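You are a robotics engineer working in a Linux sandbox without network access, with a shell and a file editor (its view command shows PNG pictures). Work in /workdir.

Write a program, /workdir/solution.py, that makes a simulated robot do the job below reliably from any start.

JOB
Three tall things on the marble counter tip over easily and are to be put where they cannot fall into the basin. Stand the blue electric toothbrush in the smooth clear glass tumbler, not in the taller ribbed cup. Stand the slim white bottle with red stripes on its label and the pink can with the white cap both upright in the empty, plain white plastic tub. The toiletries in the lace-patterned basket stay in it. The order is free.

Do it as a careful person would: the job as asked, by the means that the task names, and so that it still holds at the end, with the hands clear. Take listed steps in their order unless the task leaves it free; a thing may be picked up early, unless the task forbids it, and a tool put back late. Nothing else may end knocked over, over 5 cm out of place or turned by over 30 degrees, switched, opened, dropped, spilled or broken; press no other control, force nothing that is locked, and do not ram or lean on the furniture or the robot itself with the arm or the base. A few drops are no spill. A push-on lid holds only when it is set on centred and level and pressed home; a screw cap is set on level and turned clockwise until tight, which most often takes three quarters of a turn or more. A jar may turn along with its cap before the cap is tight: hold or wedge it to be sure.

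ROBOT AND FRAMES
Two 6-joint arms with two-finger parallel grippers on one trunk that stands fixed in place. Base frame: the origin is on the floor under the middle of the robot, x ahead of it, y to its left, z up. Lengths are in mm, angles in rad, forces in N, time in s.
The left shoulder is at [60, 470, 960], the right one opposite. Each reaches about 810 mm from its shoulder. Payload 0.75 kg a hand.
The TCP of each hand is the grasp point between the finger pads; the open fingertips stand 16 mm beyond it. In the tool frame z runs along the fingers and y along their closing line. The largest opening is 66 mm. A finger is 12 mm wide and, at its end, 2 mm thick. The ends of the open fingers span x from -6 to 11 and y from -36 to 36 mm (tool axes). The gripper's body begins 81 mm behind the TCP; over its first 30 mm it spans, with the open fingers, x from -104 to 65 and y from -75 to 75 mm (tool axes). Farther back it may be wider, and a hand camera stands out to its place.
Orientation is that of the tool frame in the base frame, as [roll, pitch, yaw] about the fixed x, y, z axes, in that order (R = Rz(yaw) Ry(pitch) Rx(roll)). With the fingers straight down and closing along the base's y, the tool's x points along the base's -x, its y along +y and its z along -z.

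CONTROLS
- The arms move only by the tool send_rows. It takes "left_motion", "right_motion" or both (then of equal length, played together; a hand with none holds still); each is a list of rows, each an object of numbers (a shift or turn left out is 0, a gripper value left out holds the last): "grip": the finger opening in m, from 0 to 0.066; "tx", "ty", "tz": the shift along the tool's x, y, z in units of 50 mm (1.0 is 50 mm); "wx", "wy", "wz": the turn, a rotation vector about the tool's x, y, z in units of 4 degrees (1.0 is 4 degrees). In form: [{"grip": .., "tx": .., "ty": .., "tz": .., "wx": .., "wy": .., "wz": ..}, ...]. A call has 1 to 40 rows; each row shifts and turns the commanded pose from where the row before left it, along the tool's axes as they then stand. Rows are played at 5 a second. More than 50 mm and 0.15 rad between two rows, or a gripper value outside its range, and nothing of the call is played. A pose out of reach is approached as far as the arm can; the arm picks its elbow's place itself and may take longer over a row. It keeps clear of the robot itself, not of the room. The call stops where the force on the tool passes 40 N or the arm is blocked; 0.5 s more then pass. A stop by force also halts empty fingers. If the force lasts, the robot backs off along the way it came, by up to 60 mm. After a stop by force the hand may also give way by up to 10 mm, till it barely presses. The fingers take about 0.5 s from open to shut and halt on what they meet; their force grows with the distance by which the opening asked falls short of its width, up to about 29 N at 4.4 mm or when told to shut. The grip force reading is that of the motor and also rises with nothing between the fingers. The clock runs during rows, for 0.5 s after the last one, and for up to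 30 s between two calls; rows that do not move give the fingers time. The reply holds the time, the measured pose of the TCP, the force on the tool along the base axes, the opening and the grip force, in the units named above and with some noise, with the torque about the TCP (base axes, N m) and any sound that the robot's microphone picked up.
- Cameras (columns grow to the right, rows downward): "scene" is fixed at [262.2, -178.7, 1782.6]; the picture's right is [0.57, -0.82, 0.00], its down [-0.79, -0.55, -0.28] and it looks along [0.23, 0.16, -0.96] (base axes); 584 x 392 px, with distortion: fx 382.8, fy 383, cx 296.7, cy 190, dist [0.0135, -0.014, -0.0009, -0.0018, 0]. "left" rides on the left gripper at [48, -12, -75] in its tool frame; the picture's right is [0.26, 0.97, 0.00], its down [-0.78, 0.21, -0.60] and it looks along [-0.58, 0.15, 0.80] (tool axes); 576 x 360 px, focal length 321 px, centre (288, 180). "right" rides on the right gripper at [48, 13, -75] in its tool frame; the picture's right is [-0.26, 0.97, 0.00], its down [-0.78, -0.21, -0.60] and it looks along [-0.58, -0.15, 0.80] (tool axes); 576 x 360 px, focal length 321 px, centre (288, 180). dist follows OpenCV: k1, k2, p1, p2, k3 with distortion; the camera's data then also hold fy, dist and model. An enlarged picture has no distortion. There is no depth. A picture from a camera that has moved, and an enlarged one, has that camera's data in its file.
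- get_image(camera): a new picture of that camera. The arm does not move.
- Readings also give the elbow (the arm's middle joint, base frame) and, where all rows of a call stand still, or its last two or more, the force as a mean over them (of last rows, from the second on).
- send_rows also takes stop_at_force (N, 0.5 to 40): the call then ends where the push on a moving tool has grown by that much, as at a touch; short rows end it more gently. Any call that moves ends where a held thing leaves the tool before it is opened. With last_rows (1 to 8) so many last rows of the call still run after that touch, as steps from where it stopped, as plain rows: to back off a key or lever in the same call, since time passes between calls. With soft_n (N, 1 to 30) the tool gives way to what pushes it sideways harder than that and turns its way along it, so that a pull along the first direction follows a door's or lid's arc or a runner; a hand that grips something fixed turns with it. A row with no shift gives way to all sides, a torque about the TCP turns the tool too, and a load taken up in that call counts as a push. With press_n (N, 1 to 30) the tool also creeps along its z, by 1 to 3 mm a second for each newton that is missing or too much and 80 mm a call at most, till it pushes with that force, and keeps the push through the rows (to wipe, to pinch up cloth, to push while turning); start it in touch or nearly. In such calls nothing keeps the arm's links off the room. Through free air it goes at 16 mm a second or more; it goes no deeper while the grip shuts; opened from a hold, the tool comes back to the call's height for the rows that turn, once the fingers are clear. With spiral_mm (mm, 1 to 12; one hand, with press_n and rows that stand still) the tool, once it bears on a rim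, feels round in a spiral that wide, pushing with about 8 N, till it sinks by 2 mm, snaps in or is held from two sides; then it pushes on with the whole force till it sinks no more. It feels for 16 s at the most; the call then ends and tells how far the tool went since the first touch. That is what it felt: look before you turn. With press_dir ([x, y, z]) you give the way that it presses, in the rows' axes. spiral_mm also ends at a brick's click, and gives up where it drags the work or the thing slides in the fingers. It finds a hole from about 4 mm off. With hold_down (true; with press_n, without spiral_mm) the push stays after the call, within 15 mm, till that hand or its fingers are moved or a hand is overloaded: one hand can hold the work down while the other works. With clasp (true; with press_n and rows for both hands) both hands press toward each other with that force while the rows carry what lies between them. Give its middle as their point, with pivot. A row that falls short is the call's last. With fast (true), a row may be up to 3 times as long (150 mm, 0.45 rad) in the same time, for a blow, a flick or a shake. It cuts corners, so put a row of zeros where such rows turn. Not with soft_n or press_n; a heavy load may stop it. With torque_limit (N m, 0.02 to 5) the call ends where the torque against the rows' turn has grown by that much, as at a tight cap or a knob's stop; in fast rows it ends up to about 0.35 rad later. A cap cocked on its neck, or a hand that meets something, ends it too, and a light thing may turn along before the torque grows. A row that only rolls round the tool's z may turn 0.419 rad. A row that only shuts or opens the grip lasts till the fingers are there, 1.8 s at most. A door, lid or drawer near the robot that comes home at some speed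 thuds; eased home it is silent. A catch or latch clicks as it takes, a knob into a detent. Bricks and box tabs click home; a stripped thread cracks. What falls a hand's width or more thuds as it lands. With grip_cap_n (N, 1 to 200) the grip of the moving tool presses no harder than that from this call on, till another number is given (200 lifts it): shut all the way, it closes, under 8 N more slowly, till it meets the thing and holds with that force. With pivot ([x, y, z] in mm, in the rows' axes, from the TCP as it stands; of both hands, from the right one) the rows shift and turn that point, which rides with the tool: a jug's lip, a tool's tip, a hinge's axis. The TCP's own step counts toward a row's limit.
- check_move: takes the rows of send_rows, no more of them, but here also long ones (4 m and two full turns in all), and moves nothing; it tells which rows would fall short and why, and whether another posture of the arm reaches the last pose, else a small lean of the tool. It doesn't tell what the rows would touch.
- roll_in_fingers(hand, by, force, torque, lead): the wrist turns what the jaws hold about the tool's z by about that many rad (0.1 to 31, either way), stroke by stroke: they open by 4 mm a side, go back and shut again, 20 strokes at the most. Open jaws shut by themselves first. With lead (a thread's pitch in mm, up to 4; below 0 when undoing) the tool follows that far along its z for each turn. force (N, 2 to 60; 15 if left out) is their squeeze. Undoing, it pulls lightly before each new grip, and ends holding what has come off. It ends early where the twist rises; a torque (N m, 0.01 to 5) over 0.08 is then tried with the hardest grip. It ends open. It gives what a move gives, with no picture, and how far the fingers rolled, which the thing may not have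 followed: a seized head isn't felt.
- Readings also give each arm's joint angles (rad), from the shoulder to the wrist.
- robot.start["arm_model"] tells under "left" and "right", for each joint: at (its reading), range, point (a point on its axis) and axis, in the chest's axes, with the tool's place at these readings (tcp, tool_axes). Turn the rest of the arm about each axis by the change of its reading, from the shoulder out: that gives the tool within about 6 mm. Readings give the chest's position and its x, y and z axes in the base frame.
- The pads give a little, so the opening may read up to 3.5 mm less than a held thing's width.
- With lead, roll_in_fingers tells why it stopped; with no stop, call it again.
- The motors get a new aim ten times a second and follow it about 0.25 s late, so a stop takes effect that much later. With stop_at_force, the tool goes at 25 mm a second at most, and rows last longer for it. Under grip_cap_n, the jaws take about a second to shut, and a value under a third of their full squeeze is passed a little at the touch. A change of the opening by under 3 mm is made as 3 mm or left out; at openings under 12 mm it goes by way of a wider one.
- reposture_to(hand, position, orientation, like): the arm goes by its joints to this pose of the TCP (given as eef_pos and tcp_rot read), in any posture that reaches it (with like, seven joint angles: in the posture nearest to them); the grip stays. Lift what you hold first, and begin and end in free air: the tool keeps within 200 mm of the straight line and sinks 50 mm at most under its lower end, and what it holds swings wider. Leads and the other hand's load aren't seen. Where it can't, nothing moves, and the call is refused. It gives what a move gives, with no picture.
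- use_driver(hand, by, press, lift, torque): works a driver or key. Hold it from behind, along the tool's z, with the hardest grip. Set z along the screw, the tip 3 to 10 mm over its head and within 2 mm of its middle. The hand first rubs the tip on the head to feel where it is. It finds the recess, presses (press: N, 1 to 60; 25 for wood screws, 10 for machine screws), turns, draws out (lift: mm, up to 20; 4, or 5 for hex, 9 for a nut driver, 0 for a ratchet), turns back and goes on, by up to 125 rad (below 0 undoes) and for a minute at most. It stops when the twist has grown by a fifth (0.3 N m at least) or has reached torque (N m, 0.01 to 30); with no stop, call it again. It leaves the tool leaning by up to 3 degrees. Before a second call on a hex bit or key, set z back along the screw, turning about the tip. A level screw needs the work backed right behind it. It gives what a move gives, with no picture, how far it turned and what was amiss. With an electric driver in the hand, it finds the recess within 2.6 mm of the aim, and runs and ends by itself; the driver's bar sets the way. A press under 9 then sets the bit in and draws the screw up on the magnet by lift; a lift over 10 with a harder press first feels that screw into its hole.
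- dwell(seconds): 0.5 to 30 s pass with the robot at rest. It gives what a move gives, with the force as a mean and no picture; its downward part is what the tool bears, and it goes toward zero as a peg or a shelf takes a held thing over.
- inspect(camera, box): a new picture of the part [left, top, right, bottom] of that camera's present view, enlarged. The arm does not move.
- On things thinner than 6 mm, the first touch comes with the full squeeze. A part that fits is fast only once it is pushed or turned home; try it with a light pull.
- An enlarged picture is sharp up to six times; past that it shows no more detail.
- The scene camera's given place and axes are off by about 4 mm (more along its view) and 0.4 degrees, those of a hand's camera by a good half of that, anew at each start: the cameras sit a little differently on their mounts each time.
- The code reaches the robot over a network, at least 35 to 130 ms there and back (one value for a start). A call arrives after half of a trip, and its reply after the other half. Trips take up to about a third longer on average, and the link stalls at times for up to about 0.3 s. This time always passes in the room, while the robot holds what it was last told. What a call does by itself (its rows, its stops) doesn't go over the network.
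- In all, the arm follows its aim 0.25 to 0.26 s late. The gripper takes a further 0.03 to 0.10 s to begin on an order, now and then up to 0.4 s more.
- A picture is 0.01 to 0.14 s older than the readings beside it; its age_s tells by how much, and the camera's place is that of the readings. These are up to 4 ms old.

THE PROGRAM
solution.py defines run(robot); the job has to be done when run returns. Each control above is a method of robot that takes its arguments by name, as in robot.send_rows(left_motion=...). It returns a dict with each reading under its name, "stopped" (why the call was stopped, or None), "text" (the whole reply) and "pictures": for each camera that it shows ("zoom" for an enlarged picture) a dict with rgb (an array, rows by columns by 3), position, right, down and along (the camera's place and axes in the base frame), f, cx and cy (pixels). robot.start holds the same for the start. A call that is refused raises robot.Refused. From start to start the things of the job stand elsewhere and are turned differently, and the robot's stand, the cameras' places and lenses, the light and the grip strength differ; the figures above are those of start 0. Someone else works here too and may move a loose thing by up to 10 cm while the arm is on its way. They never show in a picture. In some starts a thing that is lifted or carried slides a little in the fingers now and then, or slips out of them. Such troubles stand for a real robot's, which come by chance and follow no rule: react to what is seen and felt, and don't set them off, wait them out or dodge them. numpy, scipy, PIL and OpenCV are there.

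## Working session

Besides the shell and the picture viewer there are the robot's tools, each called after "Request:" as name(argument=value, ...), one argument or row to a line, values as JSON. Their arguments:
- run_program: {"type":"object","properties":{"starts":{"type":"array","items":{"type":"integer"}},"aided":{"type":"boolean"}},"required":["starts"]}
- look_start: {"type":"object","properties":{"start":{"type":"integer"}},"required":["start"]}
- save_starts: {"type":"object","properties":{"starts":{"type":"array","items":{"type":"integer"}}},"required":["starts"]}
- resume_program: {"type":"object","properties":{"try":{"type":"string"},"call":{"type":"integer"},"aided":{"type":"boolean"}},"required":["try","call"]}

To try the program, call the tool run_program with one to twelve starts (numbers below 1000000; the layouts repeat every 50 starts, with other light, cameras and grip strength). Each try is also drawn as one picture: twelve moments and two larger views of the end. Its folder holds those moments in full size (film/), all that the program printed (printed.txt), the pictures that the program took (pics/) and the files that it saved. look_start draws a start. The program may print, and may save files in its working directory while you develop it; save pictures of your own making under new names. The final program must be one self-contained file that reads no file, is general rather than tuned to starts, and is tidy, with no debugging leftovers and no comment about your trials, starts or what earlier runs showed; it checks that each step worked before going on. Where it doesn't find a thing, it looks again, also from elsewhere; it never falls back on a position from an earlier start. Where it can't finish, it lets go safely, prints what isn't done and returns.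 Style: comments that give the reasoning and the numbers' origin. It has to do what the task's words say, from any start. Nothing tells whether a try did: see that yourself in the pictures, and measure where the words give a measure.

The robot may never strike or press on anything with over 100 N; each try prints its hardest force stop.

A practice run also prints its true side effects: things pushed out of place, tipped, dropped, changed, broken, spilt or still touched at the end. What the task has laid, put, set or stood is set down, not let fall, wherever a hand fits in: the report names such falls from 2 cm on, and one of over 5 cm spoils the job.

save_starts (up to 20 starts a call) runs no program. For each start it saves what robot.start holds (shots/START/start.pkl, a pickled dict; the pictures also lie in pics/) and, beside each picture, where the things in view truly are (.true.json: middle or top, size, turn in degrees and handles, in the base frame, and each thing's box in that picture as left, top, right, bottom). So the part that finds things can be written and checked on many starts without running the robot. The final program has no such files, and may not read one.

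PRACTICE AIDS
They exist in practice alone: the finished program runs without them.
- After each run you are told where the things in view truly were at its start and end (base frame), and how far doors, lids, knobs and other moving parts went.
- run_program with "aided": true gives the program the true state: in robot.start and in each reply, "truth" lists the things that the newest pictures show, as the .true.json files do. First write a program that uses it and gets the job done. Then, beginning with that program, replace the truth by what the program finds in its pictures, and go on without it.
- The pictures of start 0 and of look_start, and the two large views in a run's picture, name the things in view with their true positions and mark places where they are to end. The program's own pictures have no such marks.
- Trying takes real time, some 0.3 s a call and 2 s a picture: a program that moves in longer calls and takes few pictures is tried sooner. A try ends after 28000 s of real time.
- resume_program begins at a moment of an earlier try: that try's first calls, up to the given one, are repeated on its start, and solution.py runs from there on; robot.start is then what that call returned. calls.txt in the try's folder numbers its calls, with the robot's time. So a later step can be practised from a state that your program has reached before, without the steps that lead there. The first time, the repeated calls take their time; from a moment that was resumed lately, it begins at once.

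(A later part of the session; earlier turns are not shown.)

```bash
cd /workdir; ls; wc -l src/*; cat src/k_work.py
```

```text
dev
pics
runs
shots
solution.py
src
start0
   50 src/a_head.py
  129 src/b_world.py
  172 src/c_arm.py
  152 src/d_plan.py
   92 src/e_drive.py
  104 src/f_cam.py
  187 src/g_fit.py
   45 src/h_hand.py
  241 src/i_scene.py
  412 src/k_work.py
 1584 total
# ---------------------------------------------------------------------------
# The work
# ---------------------------------------------------------------------------

# How far a hand's camera searches (sideways, along, away): at first by the arm's whole
# error, then by what that changes in a short step.
WIDE, NARROW = (33, 24, 25), (9, 9, 9)
SIGHTED = 0.11  # least quality of a fit in a hand's picture
EMPTY = 2.5  # a smaller opening holds nothing; the brush's neck reads 4 at the least
# High over the counter's front edge, whence the hands' cameras look down on it.
LOOKOUT = {side: np.array([280.0, 130.0 * s, 1180.0, -0.1 * s, 1.35, 0.0])
           for side, s in SIDE.items()}


@dataclass
class Hold:
    """A thing in the fingers (in tool axes), now and as it was taken, at which pose."""
    thing: Thing
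    first: Thing
    taken: np.ndarray
    offset: np.ndarray  # from its foot, as the scene camera had it, to the TCP as read

    @property
    def slide(self):
        return (self.first.foot - self.thing.foot) @ self.first.axis

    def pose_for(self, job):
        """The pose, as the arm reads it, at which the foot stands on the job's spot."""
        pose = np.array([0, 0, 0, job.put[3], *self.taken[4:]])
        # The arm's share of the error turns with the hand, the scene camera's does not.
        offset = turned(self.offset, 0.7 * (pose[3] - self.taken[3]))
        pose[:3] = job.spot + offset - axes_of(pose) @ (self.thing.foot - self.first.foot)
        return pose


def grasp_pose(like, seen):
    """The pose nearest to like whose fingers close square on a thing."""
    under, across, ahead = axes_of(like).T
    # The brush's neck goes a little deeper in, to lie well within the pads.
    point = seen.at(GRIP_HEIGHT[seen.name]) + 3 * (seen.name == "brush") * heading(like[3])
    return np.array([*point, *like[3:5], np.arctan((across @ seen.axis) / (under @ seen.axis))])


class Work:
    def __init__(self, robot):
        self.robot = robot
        self.arms = {side: Arm(robot, side) for side in SIDE}
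        self.scene_camera = View(robot.start["pictures"]["scene"])
        self.shift = None
        self.things = {}
        self.failed = []

    # -- Looking ------------------------------------------------------------

    def counter_view(self):
        """All of the counter that a thing may be on, with room for any shift at first."""
        if self.shift is None:
            return enlarge(self.robot, (300, -450, COUNTER), (820, 430, COUNTER + 220), tiles=2)
        x, y = self.shift
        return enlarge(self.robot, (x + 290, y - 370, COUNTER), (x + 810, y + 320, COUNTER + 220), 2)

    def survey(self):
        """Finds everything afresh, with the arms out of the way."""
        self.park()
        view = self.counter_view()
        if self.shift is None:
            self.shift = find_shift(view)
        known, self.things = self.things, find_things(view, self.shift, self.things)
        keep("survey", view, self)
        for arm in self.arms.values():
            if len(self.things) < len(ENOUGH):
                self.look_with(arm, known)

    def look_with(self, arm, known):
        """Adds what a hand's camera finds of the missing things."""
        try:
            self.travel(arm, LOOKOUT[arm.side], self.solids(arm), FREE)
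        except Trouble:
            return
        view = arm.picture()
        keep("lookout", view, self, arm)
        hand = [part[len(FOREARM_SPHERES) + len(PALM) + 1:] for part in arm_spheres(arm.side, arm.pose)[:2]]
        # This camera is off by some degrees, which shows as another shift of the room.
        shift = find_shift(view)
        error = np.array([*(shift - self.shift), 0])
        expected = {name: thing.moved(error) for name, thing in {**known, **self.things}.items()}
        found = find_things(view, shift, expected, 1 - sphere_mask(view, *hand))
        both = [found[name].foot - self.things[name].foot for name in found.keys() & self.things.keys()]
        error = np.median(both + [error], 0) * [1, 1, 0]
        self.things = {**{name: thing.moved(-error) for name, thing in found.items()}, **self.things}
        self.park()

    def free_view(self, view, arm, pose, load=None):
        """1 where the arm, at a pose, hides nothing in the scene camera's picture."""
        centres, radii, _ = arm_spheres(arm.side, pose, arm.width, load)
        return 1 - sphere_mask(view, centres - arm.error, radii + 10)

    def check_unmoved(self, arm):
        view = self.counter_view()
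        now = find_things(view, self.shift, self.things, self.free_view(view, arm, arm.pose))
        keep("pre_scene", view, self, arm)
        moved = [name for name in now.keys() & self.things.keys()
                 if np.linalg.norm(now[name].foot - self.things[name].foot) > 18]
        if moved:
            self.things.update({name: now[name] for name in moved})
            raise Trouble(f"the {' and the '.join(moved)} moved")

    def vessel_moved(self, arm, hold):
        """Looks at the vessel that the thing is going into, and notes where it is now."""
        old = self.things[HOME[hold.thing.name]]
        view = enlarge(self.robot, old.foot - (170, 170, -40), old.foot + (170, 170, 100))
        seen = self.free_view(view, arm, arm.pose, load_spheres(hold.thing))
        places = free_places(self.shift, 30)
        places = places[np.linalg.norm(places - old.foot, axis=-1) < 135]
        new, score = FINDERS[old.name](view, places, seen)
        note("watch " + old.name, score, new, sample(seen, view.project(rim_of(old))).mean())
        keep("hover_scene", view, self, arm)
        if score < ENOUGH[old.name]:
            if sample(seen, view.project(rim_of(old))).mean() > 0.6:
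                raise Trouble(f"the {old.name} is no longer where it was")
            return False
        turn = wrap(2 * (new.yaw - old.yaw)) / 2
        if np.linalg.norm(new.foot - old.foot) < 7 and abs(turn) < 0.1:
            return False
        for name, thing in self.things.items():
            if name in HOME and is_in(thing.foot, old):
                self.things[name] = replace(thing, foot=new.foot + turned(thing.foot - old.foot, turn))
        self.things[old.name] = new
        return True

    def sight(self, arm, guess, reach):
        view = arm.picture()
        seen, quality = locate_close(view, guess, reach, lean=0.12)
        note("sight", quality, seen, seen.at(GRIP_HEIGHT[seen.name]) - guess.at(GRIP_HEIGHT[seen.name]))
        keep("sight", view, self, arm, seen)
        if quality < SIGHTED:
            raise Trouble(f"the {guess.name} is not before the fingers")
        return seen

    def check_hold(self, arm, hold):
        """Looks whether the thing is still there, and notes how it has slid and swung."""
        view, name = arm.picture(), hold.thing.name
        if arm.width < EMPTY:
            raise Trouble(f"the {name} slipped out")
        # It can only have slid down, and no farther than to its top.
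        room = (length_of(name) - GRIP_HEIGHT[name]) / 2
        guess = arm.in_base_axes(hold.first.moved((3 - room) * hold.first.axis))
        seen, quality = locate_close(view, guess, (3, room + 6, 9), lean=0.08)
        keep("held", view, self, arm, seen)
        if quality > SIGHTED:
            seen = arm.in_tool_axes(seen)
            # It turns about the pads; a lean under 3 degrees is the fit's own noise.
            axis = seen.axis if np.linalg.norm(seen.axis - hold.first.axis) > 0.05 else hold.first.axis
            pivot = hold.first.at(-hold.first.foot @ hold.first.axis)
            hold.thing = Thing(name, pivot + (seen.foot @ seen.axis) * axis, axis)
        note("hold", quality, hold.thing, hold.slide, np.degrees(hold.thing.axis - hold.first.axis), arm.width)

    # -- Moving -------------------------------------------------------------

    def solids(self, arm, without=()):
        """What is in the way, placed as this arm's readings have it."""
        solids = gather(fixtures(self.shift), self.things, without)
        solids[:, :3] += arm.error
        return solids

    def way(self, arm, goal, solids, hold=None, urgent=False):
        """A clear path from where the tool is; a held thing stays upright on it."""
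        load = load_spheres(hold.thing) if hold else None
        opening = arm.width if hold else OPEN
        path, gap = route(arm.side, arm.pose, goal, solids, opening, load, tilt=not hold)
        ends = clearance(arm.side, path[[0, -1]], solids, opening, load)[0]
        note("way", gap, None, ends)
        if gap < min(5, ends.min() - 3) and not urgent:
            raise Trouble("there is no clear way")
        return path

    def follow(self, arm, path, pace, **options):
        # The command leads the tool. That lead is given up on the way, but for some of
        # its upward part, as an arm that hangs low may go on doing so.
        lead = arm.aim - path[0]
        kept = shifted(np.zeros(6), np.clip(lead[2], 0, 12) * UP * (pace == CARRY))
        arm.follow(path + np.linspace(lead, kept, len(path)), pace, **options)

    def travel(self, arm, goal, solids, pace, urgent=False):
        self.follow(arm, self.way(arm, goal, solids, urgent=urgent), pace, grip=OPEN)

    def park(self):
        for side, arm in self.arms.items():
            for _ in range(3):
                if path_steps(np.array([arm.pose, PARK[side]]))[0] < 70:
                    break
                try:
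                    if self.shift is None:
                        # Nothing has been seen yet: first back from the counter, over all on it.
                        x, y, z, yaw, _, roll = arm.aim
                        arm.go(np.array([x - 70, y, max(z, PARK[side][2]), yaw, 1.4, roll]), FREE)
                        arm.go(PARK[side], FREE, grip=OPEN)
                    else:
                        self.travel(arm, PARK[side], self.solids(arm), FREE, urgent=True)
                except Stopped as stop:
                    print(stop)
            arm.error = np.zeros(3)

    def rise(self, arm, height):
        """Goes straight up. Friction may swallow the first 35 mm of the command."""
        goal = raised(arm.side, arm.pose, height + 5)
        for _ in range(4):
            arm.step_to(goal)
            trace("rise", arm)
            if arm.pose[2] > goal[2] - 10:
                return
        raise Trouble("the arm does not rise")

    def withdraw(self, arm, width):
        """Opens, and draws the fingers back the way they came in."""
        arm.grip(width, rows=4)
        trace("open", arm)
        # A little upward, since friction lets the hand sag as it draws in.
        arm.shift(8 * UP - STAND_OFF * way_in(arm.pose))
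        trace("back", arm)

    # -- Taking and setting down --------------------------------------------

    def approach(self, arm, job):
        """Brings the open fingers round a thing, steered by the hand's camera."""
        seen, reach = self.things[job.name], WIDE
        height = GRIP_HEIGHT[job.name]
        # At 42 mm the tips are still clear of the can; at 16 they are beside its middle.
        for distance in (42, 42, 16, 0, 0, 0, None):
            seen = self.sight(arm, seen, reach)
            arm.error = seen.at(height) - self.things[job.name].at(height)
            goal = grasp_pose(job.take, seen)
            miss = (backed_off(goal, distance or 0) - arm.pose)
            reach = NARROW
            trace("approach", arm, miss)
            ahead, aside, up = np.abs(turned(miss[:3], -goal[3]))
            there = aside < 3 and ahead < 4 and up < 5 and abs(miss[5]) < 0.03
            if distance is None or (there and not distance):
                if aside > 6 or ahead > 8 or up > 9:
                    raise Trouble("the hand does not get to its place")
                return seen
            if not there:
                arm.step_to(backed_off(goal, distance))

    def take(self, arm, job):
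        self.travel(arm, backed_off(job.take, STAND_OFF), self.solids(arm), FREE)
        self.check_unmoved(arm)
        try:
            seen = self.approach(arm, job)
            # Closing centres the thing between the pads and sets it square to them.
            held = arm.in_tool_axes(seen)
            axis = unit(held.axis * [1, 0, 1])
            point = held.at(GRIP_HEIGHT[job.name])
            held = Thing(job.name, point * [1, 0, 1] - GRIP_HEIGHT[job.name] * axis, axis)
            taken = shifted(arm.pose, point[1] * axes_of(arm.pose)[:, 1])
            arm.grip(0, rows=8)
            trace("shut", arm)
            width = 2 * radius_at(job.name, GRIP_HEIGHT[job.name])
            if not max(width - 8, EMPTY) < arm.width < width + 9:
                raise Trouble(f"the fingers did not close on the {job.name}")
        except Trouble:
            self.withdraw(arm, OPEN)
            raise
        return Hold(held, held, taken, taken[:3] - self.things[job.name].foot)

    def carry(self, arm, job, hold):
        """Brings the thing over the job's spot; gives the job, which a moved vessel changes."""
        to_vessel, looked, stops = job.spot[2] > COUNTER + 1, False, 0
        for _ in range(8):
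            hover = shifted(hold.pose_for(job), rise_over(job.name, job.spot) * UP)
            if path_steps(np.array([arm.pose, hover]))[0] < 30:
                return job
            hover = within_reach(arm.side, hover)
            path = self.way(arm, hover, self.solids(arm, [job.name]), hold)
            if to_vessel and not looked:
                path, looked = path[:self.last_look(arm, hold, path) + 1], True
            try:
                if len(path) > 1:
                    self.follow(arm, path, CARRY)
            except Stopped as stop:
                stops += 1
                if stops > 2 or arm.width < EMPTY:
                    raise
                print(stop)
            trace("carried", arm)
            self.check_hold(arm, hold)
            if to_vessel and self.vessel_moved(arm, hold):
                solids = gather(fixtures(self.shift), self.things, [job.name])
                job, looked = redirected(job, spots_for(job.name, self.things), solids), False
                if job is None:
                    raise Trouble("the vessel has moved out of this hand's reach")
        raise Trouble("the hand does not get to its place")

    def last_look(self, arm, hold, path):
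        """The last point of a path, short of the rim, at which the vessel is in sight."""
        vessel, load = self.things[HOME[hold.thing.name]], load_spheres(hold.thing)
        rim = self.scene_camera.project(rim_of(vessel))
        for index in range(len(path) - 1, 0, -3):
            foot = path[index, :3] + axes_of(path[index]) @ hold.thing.foot - arm.error
            near = np.linalg.norm((rim_of(vessel) - foot)[..., :2], axis=-1).min() < 40
            if not near and not is_in(foot, vessel):
                if sample(self.free_view(self.scene_camera, arm, path[index], load), rim).mean() > 0.6:
                    return index
        return 0

    def lower(self, arm, job, hold):
        """Lowers the thing until it stands: the command goes on, the soft arm does not."""
        goal, pushed = hold.pose_for(job), 0.0
        for _ in range(30):
            left = arm.pose[2] - goal[2]
            # Higher up, a halt may be friction; 40 mm of push are 16 N.
            if pushed > (14 if left < 10 else 40) or left < -20:
                break
            step = (goal - arm.pose) * (0.7 if left > 6 and not pushed else 0)
            step[2] = -np.clip(left / 2.5, 5, 16)
            height = arm.pose[2]
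            arm.go(arm.aim + step)
            sunk = height - arm.pose[2]
            pushed = 0.0 if sunk > -0.3 * step[2] else pushed - step[2] - sunk
            trace("lower", arm, arm.pose - goal, pushed)
        arm.shift(pushed * UP)  # else the hand would drop as it lets go
        self.check_hold(arm, hold)
        left = arm.pose[2] - hold.pose_for(job)[2]
        if not pushed or abs(left) > 17:
            raise Trouble(f"the {job.name} does not come to stand at its place")

    def set_down(self, arm, job, hold):
        job = self.carry(arm, job, hold)
        self.lower(arm, job, hold)
        guess = arm.in_base_axes(hold.thing)
        self.things[job.name] = Thing(job.name, job.spot, UP)
        self.withdraw(arm, release_width(job.name))
        return guess

    def set_aside(self, arm, job, hold):
        """Stands the thing on the nearest free marble, or else lets go of it where it rests."""
        try:
            if arm.width > EMPTY:
                origin = self.things[job.name].foot
                foot = arm.in_base_axes(hold.thing).foot - arm.error
                solids = gather(fixtures(self.shift), self.things, [job.name])
                places = np.vstack([origin * [1, 1, 0] + COUNTER * UP, free_places(self.shift, 50)])
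                roomy = gap_to(solids, places[:, None] + 45 * UP, 0) > 36
                places = places[roomy & (marble_depth(places, self.shift) > 28)]
                nearest = np.argsort(np.linalg.norm(places - origin, axis=-1))
                aside = next(filter(None, (redirected(job, [p], solids) for p in places[nearest[:300:5]])), None)
                if aside is None:
                    raise Trouble("there is no free place in reach")
                if gap_to(solids, foot[None] + 5 * UP, 0) < 40 and not is_in(aside.spot, foot):
                    pass
                self.set_down(arm, aside, hold)
                return
        except Trouble as trouble:
            print(trouble)
        foot = arm.in_base_axes(hold.thing).foot - arm.error
        self.things[job.name] = Thing(job.name, footing(foot, self.things), UP)
        self.withdraw(arm, OPEN)

    def move(self, job):
        arm = self.arms[job.side]
        hold = self.take(arm, job)
        try:
            self.rise(arm, LIFT)
            self.check_hold(arm, hold)
            # So near the counter, a new grip costs little; a second slide could lose it.
            if hold.slide > 8 and sum(other.name == job.name for other in self.failed) < 2:
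                raise Trouble(f"the {job.name} slid in the fingers")
            guess = self.set_down(arm, job, hold)
        except Trouble:
            self.set_aside(arm, job, hold)
            raise
        seen = self.sight(arm, guess, (20, 12, 20))

    # -- The whole job ------------------------------------------------------

    def undone(self):
        return [name for name, home in HOME.items()
                if not ({name, home} <= self.things.keys()
                        and is_in(self.things[name].foot, self.things[home]))]

    def next_job(self):
        todo = [name for name in self.undone() if {name, HOME[name]} <= self.things.keys()]

        def cost(job):
            # What has gone wrong is rather tried another way.
            alike = [(o.name, o.side, o.take[4]) == (job.name, job.side, job.take[4])
                     for o in self.failed]
            return job.cost + 0.15 * sum(alike) ** 2

        return min(plan(todo, fixtures(self.shift), self.things), key=cost, default=None)

    def do(self):
        self.survey()
        idle = 0
        while self.undone() and len(self.failed) < 9 and idle < 3:
            job = self.next_job()
            if job is None:
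                idle += 1
            else:
                note("JOB " + job.name + " " + job.side, job.cost, None, job.take[:3], np.degrees(job.take[3:5]), job.put[:3], np.degrees(job.put[3]))
                try:
                    self.move(job)
                except Trouble as trouble:
                    print(f"{trouble}; looking again")
                    self.failed.append(job)
            self.survey()
        for name in self.undone():
            print(f"Not done: the {name} is not seen standing in the {HOME[name]}.")


def run(robot):
    Work(robot).do()
```

```bash
cd /workdir; cat src/a_head.py src/b_world.py src/c_arm.py
```

```text
"""Stand the toothbrush in the tumbler, and the bottle and the can in the tub.

Lengths are in mm, angles in rad, all in the robot's base frame.
"""
import itertools
from dataclasses import dataclass, replace
from functools import cached_property, lru_cache

import cv2
import numpy as np
from scipy.spatial.transform import Rotation

UP = np.array([0.0, 0.0, 1.0])
COUNTER = 895.0  # height of the marble top


class Trouble(Exception):
    """A step did not work; the caller looks again and decides how to go on."""


class Stopped(Trouble):
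    """The robot cut a move short."""


def unit(v):
    return v / np.linalg.norm(v, axis=-1, keepdims=True)


def heading(angle):
    return np.stack([np.cos(angle), np.sin(angle), np.zeros_like(angle)], -1)


def turned(vector, angle):
    """A vector turned about the vertical."""
    return Rotation.from_rotvec(angle * UP).apply(vector)


def ramp(value, low, high):
    return np.clip((value - low) / (high - low), 0, 1)


def grid(*ranges):
    """All combinations of the values, one to a row."""
    return np.stack(np.meshgrid(*ranges, indexing="ij"), -1).reshape(-1, len(ranges)).astype(float)


def wrap(angle):
    return (angle + np.pi) % (2 * np.pi) - np.pi


# ---------------------------------------------------------------------------
# The things and the room. All sizes were measured in enlarged pictures.
# ---------------------------------------------------------------------------

# Outlines of the three tall things, as (height over the foot, radius).
PROFILE = {
    "brush": np.array([(0, 15), (106, 15), (123, 12.2), (146, 7.3), (146.5, 6.1), (172, 4.7),
                       (203, 3.6), (215, 4.8)]),
    "bottle": np.array([(0, 22), (99, 22), (103, 20.1), (116, 12.7), (142, 12.2)]),
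    "can": np.array([(0, 22.7), (176, 22.7), (178.8, 21.5), (180, 18.7)]),
}
# Their colours as (up to this height, colour); the can's bare foot mirrors the marble.
WHITE, PINK, BLUE, BARE = range(4)
PAINT = {"brush": ((146, BLUE), (215, WHITE)), "bottle": ((142, WHITE),),
         "can": ((35, BARE), (133, PINK), (138, BARE), (180, WHITE))}
# Lines that run round them, as (height, weight). They are short, but little else tells
# height and distance, so they count more than the outline.
SEAMS = {"brush": ((146, 3),), "bottle": ((116, 3), (142, 2)), "can": ((133, 1.5), (138, 1.5))}
PLAIN_FROM = {"brush": 100, "bottle": 99, "can": 139}  # above this there is no print or button
# Each is held high up, so that it hangs plumb and the hand stays over the rims:
# the brush by its neck (far from its button at 90), the others by their caps.
GRIP_HEIGHT = {"brush": 160.0, "bottle": 127.0, "can": 140.0}
HOME = {"brush": "glass", "bottle": "tub", "can": "tub"}
FLOOR = {"glass": 12.0, "tub": 4.0}  # inner floor over the counter
RIM = {"glass": 92.0, "tub": 78.0}
GLASS_RADIUS = 38.5  # middle of the tumbler's rim
TUB_HALF = np.array([60.5, 78.0])  # outer edge of the tub's lip
TUB_CORNER = 14.0
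TUB_FLOOR_HALF = np.array([49.0, 66.5])
# The marble's edge along the back wall, the side wall and the front, and the basin in it.
# Like the fixtures below, they are given for the room in its middle place.
MARBLE_EDGE = np.array([(843, -700), (843, 319), (500, 319), (487, 270), (458, 180), (432, 130),
                        (400, 85), (352, 0), (298, -100), (262, -200), (249, -300), (246, -700)])
BASIN, BASIN_HALF = np.array([509.0, -466.0]), np.array([174.0, 223.0])


def radius_at(name, height):
    return np.interp(height, *PROFILE[name].T)


def length_of(name):
    return PROFILE[name][-1, 0]


@dataclass
class Thing:
    """A loose thing: the middle of its foot, its axis and (the tub) its turn."""
    name: str
    foot: np.ndarray
    axis: np.ndarray
    yaw: float = 0.0

    def at(self, height):
        return self.foot + np.multiply.outer(height, self.axis)

    def moved(self, by):
        return replace(self, foot=self.foot + by)


def prism(x, y, top, half=(0, 0), yaw=0.0, radius=0.0, wall=0.0):
    """An upright solid: a rectangle grown by radius; with wall, only its shell."""
    return (x, y, COUNTER + top, half[0], half[1], yaw, radius, wall)


def fixtures(shift, walls=True):
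    """What stands fixed round the work, given the room's shift against the robot."""
    solids = np.array([
        prism(1330, 0, 2000, half=(500, 2000)),  # back wall with the mirror's frame
        prism(838, 825, 2000, half=(500, 500)),  # door post
        prism(930, 813, 2000, half=(500, 500)),  # tiled side wall
    ] * walls + [
        prism(750, 142, 128, half=(55, 130), yaw=-0.12, radius=16),  # basket
        prism(768, 125, 215, half=(5, 95), yaw=-0.12, radius=28),  # its back row
        prism(712, 64, 237, half=(28, 0), yaw=0.79, radius=14),  # gel tube in it
        prism(714, 143, 177, radius=19),  # deodorant in it
        prism(719, 208, 143, half=(0, 30), yaw=-0.09, radius=10),  # floss card in it
        prism(804, -105, 56, radius=31),  # wax tin
        prism(794, -188, 125, radius=43),  # ribbed cup
        prism(752, -490, 85, half=(0, 105), radius=42),  # taps
        prism(640, -493, 300, half=(120, 0), radius=16),  # spout
    ])
    solids[:, :2] += shift
    return solids


def solids_of(thing):
    """Prisms that enclose a loose thing."""
    x, y, z = thing.foot
    if thing.name == "glass":
        return [prism(x, y, RIM["glass"], radius=GLASS_RADIUS, wall=2)]
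    if thing.name == "tub":
        return [prism(x, y, RIM["tub"], TUB_HALF - TUB_CORNER, thing.yaw, TUB_CORNER - 4, wall=4)]
    # (from, to, radius): the brush's button and head stand out to 23 and 20.
    parts = {"brush": [(0, 100, 23), (100, 140, 15), (140, 195, 8), (195, 215, 20)],
             "bottle": [(0, 108, 22), (108, 142, 13)],
             "can": [(0, 180, 23)]}[thing.name]
    lean = np.hypot(*thing.axis[:2])
    yaw = np.arctan2(thing.axis[1], thing.axis[0])
    solids = []
    for low, high, radius in parts:
        x, y, _ = thing.at((low + high) / 2)
        top = max(thing.at(low)[2], thing.at(high)[2]) + radius * lean - COUNTER
        solids.append(prism(x, y, top, ((high - low) / 2 * lean, 0), yaw, radius))
    return solids


def gather(room, things, without=()):
    loose = [s for t in things.values() if t.name not in without for s in solids_of(t)]
    return np.vstack([room] + loose)


def gap_to(solids, centres, radii):
    """Least gap between spheres (..., k, 3) and the solids or the counter."""
    c = centres.astype(np.float32)
    gap = c[..., 2] - np.float32(COUNTER)
    for x, y, top, hx, hy, yaw, radius, wall in solids.astype(np.float32):
        dx, dy = c[..., 0] - x, c[..., 1] - y
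        u = np.abs(dx * np.cos(yaw) + dy * np.sin(yaw)) - hx
        v = np.abs(dy * np.cos(yaw) - dx * np.sin(yaw)) - hy
        side = np.sqrt(np.maximum(u, 0) ** 2 + np.maximum(v, 0) ** 2) - radius
        side += np.minimum(np.maximum(u, v), 0)
        if wall:
            side = np.abs(side) - wall
        over = c[..., 2] - top
        outside = np.sqrt(np.maximum(side, 0) ** 2 + np.maximum(over, 0) ** 2)
        gap = np.minimum(gap, outside + np.minimum(np.maximum(side, over), 0))
    return (gap - radii).min(-1)


# ---------------------------------------------------------------------------
# The arms. A pose is (x, y, z, yaw, pitch, roll): the fingers point along the
# compass bearing yaw, pitch below level, and close level when roll is 0.
# ---------------------------------------------------------------------------

UPPER_ARM, FOREARM, HAND = 305.9, 300.0, 199.7  # from robot.start["arm_model"]
# From shoulder to wrist. The elbow's friction (3 N m) reads as a force along the arm,
# which passes the robot's 40 N stop when the arm is stretched beyond this.
LONGEST_SPAN = 590.0
SHOULDER = {"left": np.array([60.0, 470.0, 960.0]), "right": np.array([60.0, -470.0, 960.0])}
SIDE = {"left": 1, "right": -1}
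OPEN = 66.0
# Over the robot's own table, where an arm hides nothing of the counter.
PARK = {side: np.array([125.0, 190.0 * s, 1130.0, -0.9 * s, 1.3, 0.0]) for side, s in SIDE.items()}

# Spheres (x, y, z, radius) in tool axes. A finger's y counts from its inner face.
FINGER = np.array([(2, 2, 12, 5), (-2, 4, 0, 5), (6, 4, 0, 5), (-6, 7, -15, 7), (10, 7, -15, 7),
                   (-9, 11, -32, 9), (13, 11, -32, 9), (-10, 14, -55, 14), (14, 14, -55, 14)])
PALM = np.array([(x, y, -93, 19) for x in (-10, 12) for y in (-58, -30, 0, 30, 58)]
                + [(0, 0, -125, 32), (0, 0, -160, 32), (0, 0, -200, 40),
                   (-45, 0, -125, 18), (-78, 0, -112, 33)])
# Spheres along the forearm, as (distance from the elbow, radius).
FOREARM_SPHERES = np.array([(0, 52), (50, 42), (100, 30), (140, 30), (180, 34), (215, 40),
                            (255, 44)])


def axes_of(pose):
    """The tool's axes as the columns of a matrix, for any stack of poses."""
    yaw, pitch, roll = pose[..., 3], pose[..., 4, None], pose[..., 5, None]
    ahead, across = heading(yaw), heading(yaw + np.pi / 2)
    z = ahead * np.cos(pitch) - UP * np.sin(pitch)
    under = -ahead * np.sin(pitch) - UP * np.cos(pitch)
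    return np.stack([under * np.cos(roll) + across * np.sin(roll),
                     across * np.cos(roll) - under * np.sin(roll), z], -1)


def pose_of(position, axes, like):
    """The pose for a place and axes, with angles near to those of like."""
    z = axes[:, 2]
    # With the fingers nearly plumb, yaw and roll are one turn: the roll is kept.
    y = axes[:, 1] * np.cos(like[5]) + axes[:, 0] * np.sin(like[5])
    yaw = np.arctan2(-y[0], y[1])
    if abs(z[2]) < 0.95:
        yaw += wrap(2 * (np.arctan2(z[1], z[0]) - yaw)) / 2
    pitch = np.arctan2(-z[2], z @ heading(yaw))
    across = heading(yaw + np.pi / 2)
    roll = np.arctan2(axes[:, 0] @ across, axes[:, 1] @ across)
    angles = like[3:] + wrap(np.array([yaw, pitch, roll]) - like[3:])
    return np.concatenate([position, angles])


def shifted(pose, shift):
    return pose + np.concatenate([shift, np.zeros_like(shift)], -1)


def posture(side, pose):
    """Elbow, wrist, the wrist's three angles and how far the joints are from trouble.

    That slack is in mm, an angle counting 100 mm a radian. Trouble is a joint's
    stop, a stretched arm, or a straight wrist, where its two roll axes line up.
    """
    axes = axes_of(pose)
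    wrist = pose[..., :3] - HAND * axes[..., 2]
    out = wrist - SHOULDER[side]
    span = np.linalg.norm(out, axis=-1)
    bearing = np.arctan2(out[..., 1], out[..., 0])
    rise = np.arcsin(out[..., 2] / span) + np.arccos(np.clip(
        (UPPER_ARM ** 2 + span ** 2 - FOREARM ** 2) / (2 * UPPER_ARM * span), -1, 1))
    elbow = SHOULDER[side] + UPPER_ARM * (heading(bearing) * np.cos(rise)[..., None]
                                          + UP * np.sin(rise)[..., None])
    z = unit(wrist - elbow)
    y = heading(bearing + np.pi / 2)
    m = np.stack([np.cross(y, z), y, z], -2) @ axes
    twist = np.arctan2(m[..., 1, 2], m[..., 0, 2])
    bend = np.arccos(np.clip(m[..., 2, 2], -1, 1))
    roll = np.arctan2(m[..., 2, 1], -m[..., 2, 0])
    slack = np.minimum.reduce([
        LONGEST_SPAN - span, span - 220, 100 * (2.2 - rise), 100 * (bend - 0.17),
        100 * (2.15 - bend), 100 * (2.8 - np.abs(twist)), 100 * (3.0 - np.abs(roll))])
    return elbow, wrist, np.stack([twist, bend, roll], -1), slack


def raised(side, pose, height):
    """A pose lifted by height; a nearly stretched arm draws in so as to stretch no more."""
    out = posture(side, pose)[1] - SHOULDER[side]
    span = np.maximum(np.linalg.norm(out, axis=-1, keepdims=True), LONGEST_SPAN - 15)
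    level = out * [1, 1, 0]
    excess = np.linalg.norm(level, axis=-1, keepdims=True) - np.sqrt(span ** 2 - (out[..., 2:] + height) ** 2)
    return shifted(pose, height * UP - np.maximum(excess, 0) * unit(level))


def arm_spheres(side, pose, opening=OPEN, load=None):
    """Spheres that enclose the arm, its hand and what that holds; and the slack."""
    fingers = [(FINGER + [0, opening / 2, 0, 0]) * [1, s, 1, 1] for s in (1, -1)]
    camera = [(49, -13 * SIDE[side], -83, 17)]
    hand = np.vstack([PALM, camera] + fingers + ([] if load is None else [load]))
    elbow, wrist, _, slack = posture(side, pose)
    share = FOREARM_SPHERES[:, :1] / FOREARM
    centres = np.concatenate([
        elbow[..., None, :] * (1 - share) + wrist[..., None, :] * share,
        pose[..., None, :3] + hand[:, :3] @ np.swapaxes(axes_of(pose), -1, -2)], -2)
    return centres, np.concatenate([FOREARM_SPHERES[:, 1], hand[:, 3]]), slack


def load_spheres(held):
    """Spheres round a thing whose foot and axis are given in tool axes."""
    heights = np.arange(18.0, length_of(held.name), 20.0)
    return np.column_stack([held.at(heights), np.maximum(radius_at(held.name, heights), 12) + 2])


def clearance(side, pose, solids, opening=OPEN, load=None):
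    centres, radii, slack = arm_spheres(side, pose, opening, load)
    return gap_to(solids, centres, radii), slack


def risk(gap, slack):
    """Cost of a pose. The arm is some 5 to 10 mm off its plan, which sets the scale."""
    soft = np.exp(-np.maximum(gap, 0) / 8) + 0.3 * np.exp(-np.maximum(slack, 0) / 8)
    return soft + np.maximum(-gap, 0) / 4 + 3 * (slack < 0) + np.maximum(-slack, 0) / 4


def path_steps(path):
    """Length of each step of a path; a turn counts as the way the wrist goes round."""
    step = np.diff(path, axis=-2)
    return np.sqrt((step[..., :3] ** 2).sum(-1) + ((HAND * step[..., 3:]) ** 2).sum(-1))


def route(side, start, goal, solids, opening=OPEN, load=None, tilt=True):
    """A smooth path from start to goal that keeps well clear, and its least gap.

    It is a Bezier curve whose three inner points are found by the cross-entropy
    method. Without tilt, pitch and roll go evenly, so that a load stays upright.
    """
    rng = np.random.default_rng(0)

    def curves(inner, count):
        t = np.linspace(0, 1, count)[:, None]
        k = np.arange(5)
        weights = np.array([1, 4, 6, 4, 1]) * t ** k * (1 - t) ** (4 - k)
        ends = np.ones(inner.shape[:-2] + (1, 1))
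        return weights @ np.concatenate([ends * start, inner, ends * goal], -2)

    def cost(paths):
        steps = path_steps(paths)
        danger = risk(*clearance(side, paths, solids, opening, load))[..., 1:]
        spin = np.abs(np.diff(posture(side, paths)[2], axis=-2)).max(-1)
        return ((steps + 5) * (0.02 + danger)).sum(-1) + (2 * spin + 10 * spin ** 2).sum(-1)

    line = np.linspace(start, goal, 5)[1:4]
    free = np.array([1, 1, 1, 1, tilt, 0]) * min(1.0, 0.3 + path_steps(np.array([start, goal]))[0] / 300)
    best = None
    for lift, width in ((50, 1.0), (150, 1.6), (0, 2.2)):
        mean = shifted(line, np.tile(lift * UP, (3, 1)))
        spread = width * np.array([70, 70, 70, 0.35, 0.3, 0]) * free * np.ones((3, 1))
        elite = np.array([line, mean])
        for _ in range(9):
            tries = np.concatenate([elite, mean + spread * rng.standard_normal((70, 3, 6))])
            elite = tries[np.argsort(cost(curves(tries, 26)))[:10]]
            mean, spread = elite.mean(0), 0.4 * spread + 0.6 * elite.std(0)
        path = curves(elite[0], 120)
        gap, slack = clearance(side, path, solids, opening, load)
        spin = np.abs(np.diff(posture(side, path)[2], axis=0)).max()
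        # The ends are given, so the way between them need be no better than they are.
        sound = slack.min() >= min(0, slack[0], slack[-1]) - 0.5 and spin < 0.5
        least = gap.min() if sound else -np.inf
        if best is None or least > best[1]:
            best = path, least
        if least >= min(20, gap[0] - 3, gap[-1] - 3):
            break
    return best
```

```bash
cd /workdir; cat src/d_plan.py src/e_drive.py src/f_cam.py
```

```text
# ---------------------------------------------------------------------------
# Choosing the order, the arm and the hand's bearing. No thing is in reach from
# straight above, so each is taken on a slant and set down at that same pitch.
# ---------------------------------------------------------------------------

STAND_OFF = 75.0  # from here the hand comes straight in; the tips are then clear of the can
HOVER = 22.0  # a carried foot waits this high over a rim
LIFT = 25.0  # a thing rises straight by this much before it is carried off
TOO_TIGHT = 4.0  # a cost at which the hand would surely brush something
PITCHES = np.radians(np.arange(6, 61, 6))
BEARINGS = np.radians(np.arange(-90, 121, 7.5))


@dataclass
class Job:
    """One thing's move: the arm, and the hand's poses at the take and the set-down."""
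    name: str
    side: str
    take: np.ndarray
    put: np.ndarray
    cost: float

    @property
    def spot(self):
        """Where the foot is to stand."""
        return self.put[:3] - GRIP_HEIGHT[self.name] * UP


def way_in(pose):
    """Direction of the last approach. At half the pitch, the camera sees the thing well."""
    pitch = pose[..., 4, None] / 2
    return heading(pose[..., 3]) * np.cos(pitch) - UP * np.sin(pitch)


def backed_off(pose, distance):
    return shifted(pose, -distance * way_in(pose))


def release_width(name):
    """Wide enough to leave the thing with 9 mm a side, no wider: its neighbour is near."""
    return OPEN if name == "brush" else min(OPEN, 2 * radius_at(name, GRIP_HEIGHT[name]) + 32)


def pose_costs(side, point, solids, opening, rise=None):
    """Cost, for every pitch and bearing, of coming in to a point and rising from it."""
    pitch, bearing = np.meshgrid(PITCHES, -SIDE[side] * BEARINGS, indexing="ij")
    poses = np.zeros(pitch.shape + (6,))
    poses[..., :3], poses[..., 3], poses[..., 4] = point, bearing, pitch
    above = raised(side, poses, LIFT) if rise is None else shifted(poses, rise * UP)
    stages = np.stack([backed_off(poses, STAND_OFF * k / 3) for k in range(4)]
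                      + [(poses + above) / 2, above], -2)
    reachable = posture(side, stages)[3].min(-1) > 0
    cost = np.full(pitch.shape, np.inf)
    if reachable.any():
        danger = risk(*clearance(side, stages[reachable], solids, opening))
        cost[reachable] = danger.max(-1) + danger.mean(-1)
    return poses, cost


def rise_over(name, spot):
    """How far over a spot the foot has to come in: more in a vessel than on the counter."""
    return LIFT if spot[2] < COUNTER + 1 else COUNTER + RIM[HOME[name]] + HOVER - spot[2]


def put_costs(side, name, spot, solids):
    return pose_costs(side, spot + GRIP_HEIGHT[name] * UP, solids, release_width(name),
                      rise_over(name, spot))


def wrist_change(side, first, second):
    """A cost, for the arm's errors cancel best when the wrist stands alike at both ends."""
    return 0.03 * ((posture(side, first)[2] - posture(side, second)[2]) ** 2).sum(-1)


def redirected(job, spots, solids):
    """The job with the best of other spots for its end, or None if none is in reach."""
    row = np.abs(PITCHES - job.take[4]).argmin()
    options = []
    for spot in spots:
        puts, costs = (table[row] for table in put_costs(job.side, job.name, spot, solids))
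        costs = costs + wrist_change(job.side, job.take, puts)
        options.append(replace(job, put=puts[costs.argmin()], cost=costs.min()))
    return min((o for o in options if o.cost < TOO_TIGHT), key=lambda o: o.cost, default=None)


def jobs_for(name, spot, room, things):
    """The best way, for each arm and pitch, to bring a thing to a spot; cheapest first."""
    solids = gather(room, things, without=[name])
    jobs = []
    for side in SIDE:
        takes, take_cost = pose_costs(side, things[name].at(GRIP_HEIGHT[name]), solids, OPEN)
        if name == "brush":
            take_cost[PITCHES > 0.55] = np.inf  # steeper, and the fingers touch its head
        if np.isinf(take_cost).all():
            continue
        puts, put_cost = put_costs(side, name, spot, solids)
        total = take_cost[:, :, None] + put_cost[:, None]
        total += wrist_change(side, takes[:, :, None], puts[:, None])
        total += 0.1 * (PITCHES[:, None, None] - 0.7) ** 2  # the camera sees most at 40 degrees
        for k, table in enumerate(total):
            i, j = np.unravel_index(table.argmin(), table.shape)
            if table[i, j] < TOO_TIGHT:
                jobs.append(Job(name, side, takes[k, i], puts[k, j], table[i, j]))
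    return sorted(jobs, key=lambda job: job.cost)


def in_tub_axes(tub, point):
    offset = point - tub.foot
    return np.stack([offset @ heading(tub.yaw), offset @ heading(tub.yaw + np.pi / 2)], -1)


def is_in(foot, vessel):
    if vessel.name == "glass":
        return np.linalg.norm((foot - vessel.foot)[..., :2], axis=-1) < GLASS_RADIUS - 5
    return (np.abs(in_tub_axes(vessel, foot)) < TUB_FLOOR_HALF - 5).all(-1)


def spots_for(name, things):
    """Where a thing's foot may be set down."""
    vessel = things[HOME[name]]
    floor = vessel.foot + FLOOR[vessel.name] * UP
    if vessel.name == "glass":
        return [floor]
    axes = np.array([heading(vessel.yaw), heading(vessel.yaw + np.pi / 2)])
    mate = things.get("can" if name == "bottle" else "bottle")
    if mate is None or not is_in(mate.foot, vessel):
        # Toward a corner, 12 mm from two walls, which leaves the second one the most room.
        return [floor + (TUB_FLOOR_HALF - 35) * (i, j) @ axes for i in (1, -1) for j in (1, -1)]
    places = grid(range(-26, 27), range(-44, 45))
    to_wall = (TUB_FLOOR_HALF - np.abs(places)).min(-1) - 23
    to_mate = np.linalg.norm(places - in_tub_axes(vessel, mate.foot), axis=-1) - 45
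    # The slanted wall guides a foot, while a touch may topple the mate: it gets 7 mm more.
    return [floor + places[np.minimum(to_wall, to_mate - 7).argmax()] @ axes]


def plan(todo, room, things):
    """Tries every order and spot. Gives the first moves, those of the best plan first."""
    firsts = []
    for name in todo:
        rest = [other for other in todo if other != name]
        for spot in spots_for(name, things):
            jobs = jobs_for(name, spot, room, things)
            if not jobs:
                continue
            later = 0.0
            if rest:
                after = plan(rest, room, {**things, name: Thing(name, spot, UP)})
                later = after[0].cost if after else 50.0
            firsts += [replace(job, cost=job.cost + later) for job in jobs[:4]]
    return sorted(firsts, key=lambda job: job.cost)


# ---------------------------------------------------------------------------
# Driving an arm
# ---------------------------------------------------------------------------

# Longest step of a row (five a second) in free air, with a load, and close to things.
FREE, CARRY, CLOSE = 36.0, 20.0, 9.0


class Arm:
    """One arm. Rows count from the commanded pose, so that is kept here as aim."""

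    def __init__(self, robot, side):
        self.robot, self.side = robot, side
        self.pose = np.array([0, 0, 0, 0, np.pi / 2, 0.0])
        self.read(robot.start)
        self.aim = self.pose.copy()
        self.error = np.zeros(3)  # from the scene camera's places to the arm's readings

    def read(self, reply):
        axes = Rotation.from_euler("xyz", reply[self.side + "_tcp_rot"]).as_matrix()
        self.pose = pose_of(np.array(reply[self.side + "_eef_pos"]), axes, self.pose)
        self.width = reply[self.side + "_grip_width"]

    def picture(self):
        reply = self.robot.get_image(camera=self.side)
        self.read(reply)
        return View(reply["pictures"][self.side])

    def in_tool_axes(self, thing):
        axes = axes_of(self.pose)
        return Thing(thing.name, (thing.foot - self.pose[:3]) @ axes, thing.axis @ axes)

    def in_base_axes(self, held):
        axes = axes_of(self.pose)
        return Thing(held.name, self.pose[:3] + axes @ held.foot, axes @ held.axis)

    def send(self, poses, grip=None, **options):
        """Plays the poses as rows."""
        chain = np.vstack([self.aim, poses])
        axes = axes_of(chain)
        shifts = np.einsum("nji,nj->ni", axes[:-1], np.diff(chain[:, :3], axis=0)) / 50
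        turns = Rotation.from_matrix(np.swapaxes(axes[:-1], 1, 2) @ axes[1:]).as_rotvec(True) / 4
        rows = [dict(zip(("tx", "ty", "tz", "wx", "wy", "wz"), map(float, row)))
                for row in np.hstack([shifts, turns])]
        if grip is not None:
            for row, width in zip(rows, np.broadcast_to(grip, len(rows))):
                row["grip"] = float(np.clip(width, 0, OPEN)) / 1000
        reply = self.robot.send_rows(**{self.side + "_motion": rows}, **options)
        self.pose = chain[-1]
        self.read(reply)
        cut = reply["stopped"] or ("out of reach" if "out of reach" in reply["text"] else None)
        # A call that is cut short leaves the command where the tool is.
        self.aim = self.pose.copy() if cut else chain[-1]
        if cut:
            raise Stopped(f"the {self.side} arm was stopped: {cut}")

    def follow(self, path, pace, **options):
        """Goes along a path that begins at aim, easing in and out of it."""
        spin = np.abs(wrap(np.diff(posture(self.side, path)[2], axis=0))).max(-1)
        turns = Rotation.from_matrix(axes_of(path))
        turn = (turns[:-1].inv() * turns[1:]).magnitude()
        # At the free pace a row turns the tool by 0.13 rad at most (0.15 is the limit),
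        # and a joint of the wrist by 0.17.
        steps = np.maximum.reduce([path_steps(path), 275 * turn, 210 * spin]) + 1e-6
        way = np.concatenate([[0], np.cumsum(steps)])
        pieces = int(way[-1] / pace / 34) + 1  # a call takes 40 rows
        count = int(way[-1] / pieces / pace) + 3
        speed = np.minimum(np.minimum(np.arange(count) + 1, count - np.arange(count)), 3)
        for piece in range(pieces):
            marks = (piece + np.cumsum(speed) / speed.sum()) * way[-1] / pieces
            self.send(np.column_stack([np.interp(marks, way, c) for c in path.T]), **options)

    def go(self, goal, pace=CLOSE, **options):
        """Moves the command straight to goal."""
        self.follow(np.linspace(self.aim, goal, 12), pace, **options)

    def shift(self, by, pace=CLOSE, **options):
        self.go(shifted(self.aim, by), pace, **options)

    def step_to(self, goal, pace=CLOSE, **options):
        """Moves by what is missing to goal.

        The soft joints rest up to 15 mm off the command, by much the same as long
        as the way goes on alike; so a few steps one after another end within 2 mm.
        """
        self.go(self.aim + goal - self.pose, pace, **options)

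    def grip(self, width, rows):
        """Brings the fingers to a width by degrees, so that they don't knock."""
        self.send(np.tile(self.aim, (rows + 1, 1)), np.linspace(self.width, width, rows)[[*range(rows), -1]])


# ---------------------------------------------------------------------------
# Pictures
# ---------------------------------------------------------------------------

GRAIN = 0.03  # a change of log brightness per pixel that grain and soft shade stay under


class View:
    """A picture with its camera: a pinhole, as enlarged and hand pictures are."""

    def __init__(self, picture):
        self.rgb = picture["rgb"]
        self.position = np.asarray(picture["position"], float)
        self.axes = np.array([picture["right"], picture["down"], picture["along"]], float)
        self.f = picture["f"]
        self.centre = np.array([picture["cx"], picture["cy"]]) - 0.5  # in array indices
        self.size = np.array(self.rgb.shape[1::-1])

    def project(self, points):
        local = (points - self.position) @ self.axes.T
        return local[..., :2] / np.maximum(local[..., 2:], 1.0) * self.f + self.centre

    def pixels_per_mm(self, point):
        return self.f / np.linalg.norm(point - self.position)

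    @cached_property
    def tints(self):
        """Logarithms of red and blue over green, which the light's strength leaves alone.

        They are about (0, 0) for white, (0.35, -0.35) for the marble, (0.9, 0) for the
        can and (-0.6, 0.45) for the brush; colour casts move them by 0.07. The third
        is 0 for what is as dark as the robot, and 1 for what is lighter.
        """
        image = np.log(cv2.GaussianBlur(self.rgb.astype(np.float32), (0, 0), 0.8) + 8)
        return image[..., 0] - image[..., 1], image[..., 2] - image[..., 1], ramp(image.max(-1), 3.5, 4.2)

    @cached_property
    def colours(self):
        """How white, pink and blue each pixel is, from 0 to 1; nothing counts as bare."""
        red, blue, lit = self.tints
        return np.dstack([ramp(np.hypot(red, blue), 0.42, 0.22) * lit,
                          ramp(red + blue, 0.2, 0.4) * ramp(red, 0.1, 0.25),
                          ramp(blue - red, 0.3, 0.6), np.zeros_like(lit)])

    @cached_property
    def marble(self):
        red, blue, lit = self.tints
        return ramp(red - blue, 0.25, 0.45) * ramp(-blue, 0.08, 0.18) * lit

    @cached_property
    def edges(self):
        """Each pixel's edge as (cos, sin) of its normal's doubled angle.

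        It is 1 long on the crest of any clear edge, faint or strong, so that a white
        cap before grey tiles counts as much as a black finger does.
        """
        image = np.log(self.rgb.astype(np.float32) + 16)
        # Taking off a wider blur leaves little of the soft shading on round things.
        image = cv2.GaussianBlur(image, (0, 0), 0.7) - cv2.GaussianBlur(image, (0, 0), 3.0)
        gy, gx = np.gradient(image, axis=(0, 1))
        xx, yy, xy = (gx * gx).mean(-1), (gy * gy).mean(-1), (gx * gy).mean(-1)
        crest = cv2.dilate(xx + yy, np.ones((7, 7))) + GRAIN ** 2
        return np.dstack([xx - yy, 2 * xy]) / crest[..., None]

    @cached_property
    def busy(self):
        return cv2.GaussianBlur(np.linalg.norm(self.edges, axis=-1), (0, 0), 5)

    def blurred_edges(self, blur):
        """The edges, widened for a rough search; their crests stay 1 high."""
        return cv2.GaussianBlur(self.edges, (0, 0), blur) * np.float32(np.hypot(1, blur))


def sample(image, pixels):
    """The image at pixels of shape (n, m, 2); 0 outside of it."""
    return cv2.remap(image, pixels.astype(np.float32), None, cv2.INTER_LINEAR)


def enlarge(robot, low, high, tiles=1):
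    """The scene camera's view of a box, pieced together from tiles x tiles enlargements."""
    whole = View(robot.start["pictures"]["scene"])
    pixels = whole.project(grid(*zip(low, high)))
    first = np.clip(pixels.min(0), 0, whole.size - 40)
    last = np.clip(pixels.max(0), first + 40, whole.size)
    step = (last - first) / tiles
    parts = []
    for cell in itertools.product(range(tiles), repeat=2):
        box = np.concatenate([np.maximum(first + step * cell - 3, 0),
                              np.minimum(first + step * cell + step + 3, whole.size)])
        parts.append(robot.inspect(camera="scene", box=[int(b) for b in box])["pictures"]["zoom"])
    if tiles == 1:
        return View(parts[0])
    f = min(part["f"] for part in parts)
    centre = (whole.centre - first) * f / whole.f
    size = tuple(int(n) for n in (last - first) * f / whole.f)
    rgb = np.zeros(size[::-1] + (3,), np.uint8)
    for part in map(View, parts):
        scale = f / part.f
        move = np.column_stack([scale * np.eye(2), centre - scale * part.centre])
        inside = cv2.warpAffine(np.full(part.rgb.shape[:2], 255, np.uint8), move, size) == 255
        rgb[inside] = cv2.warpAffine(part.rgb, move, size)[inside]
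    return View({**parts[0], "rgb": rgb, "f": f, "cx": centre[0] + 0.5, "cy": centre[1] + 0.5})
```

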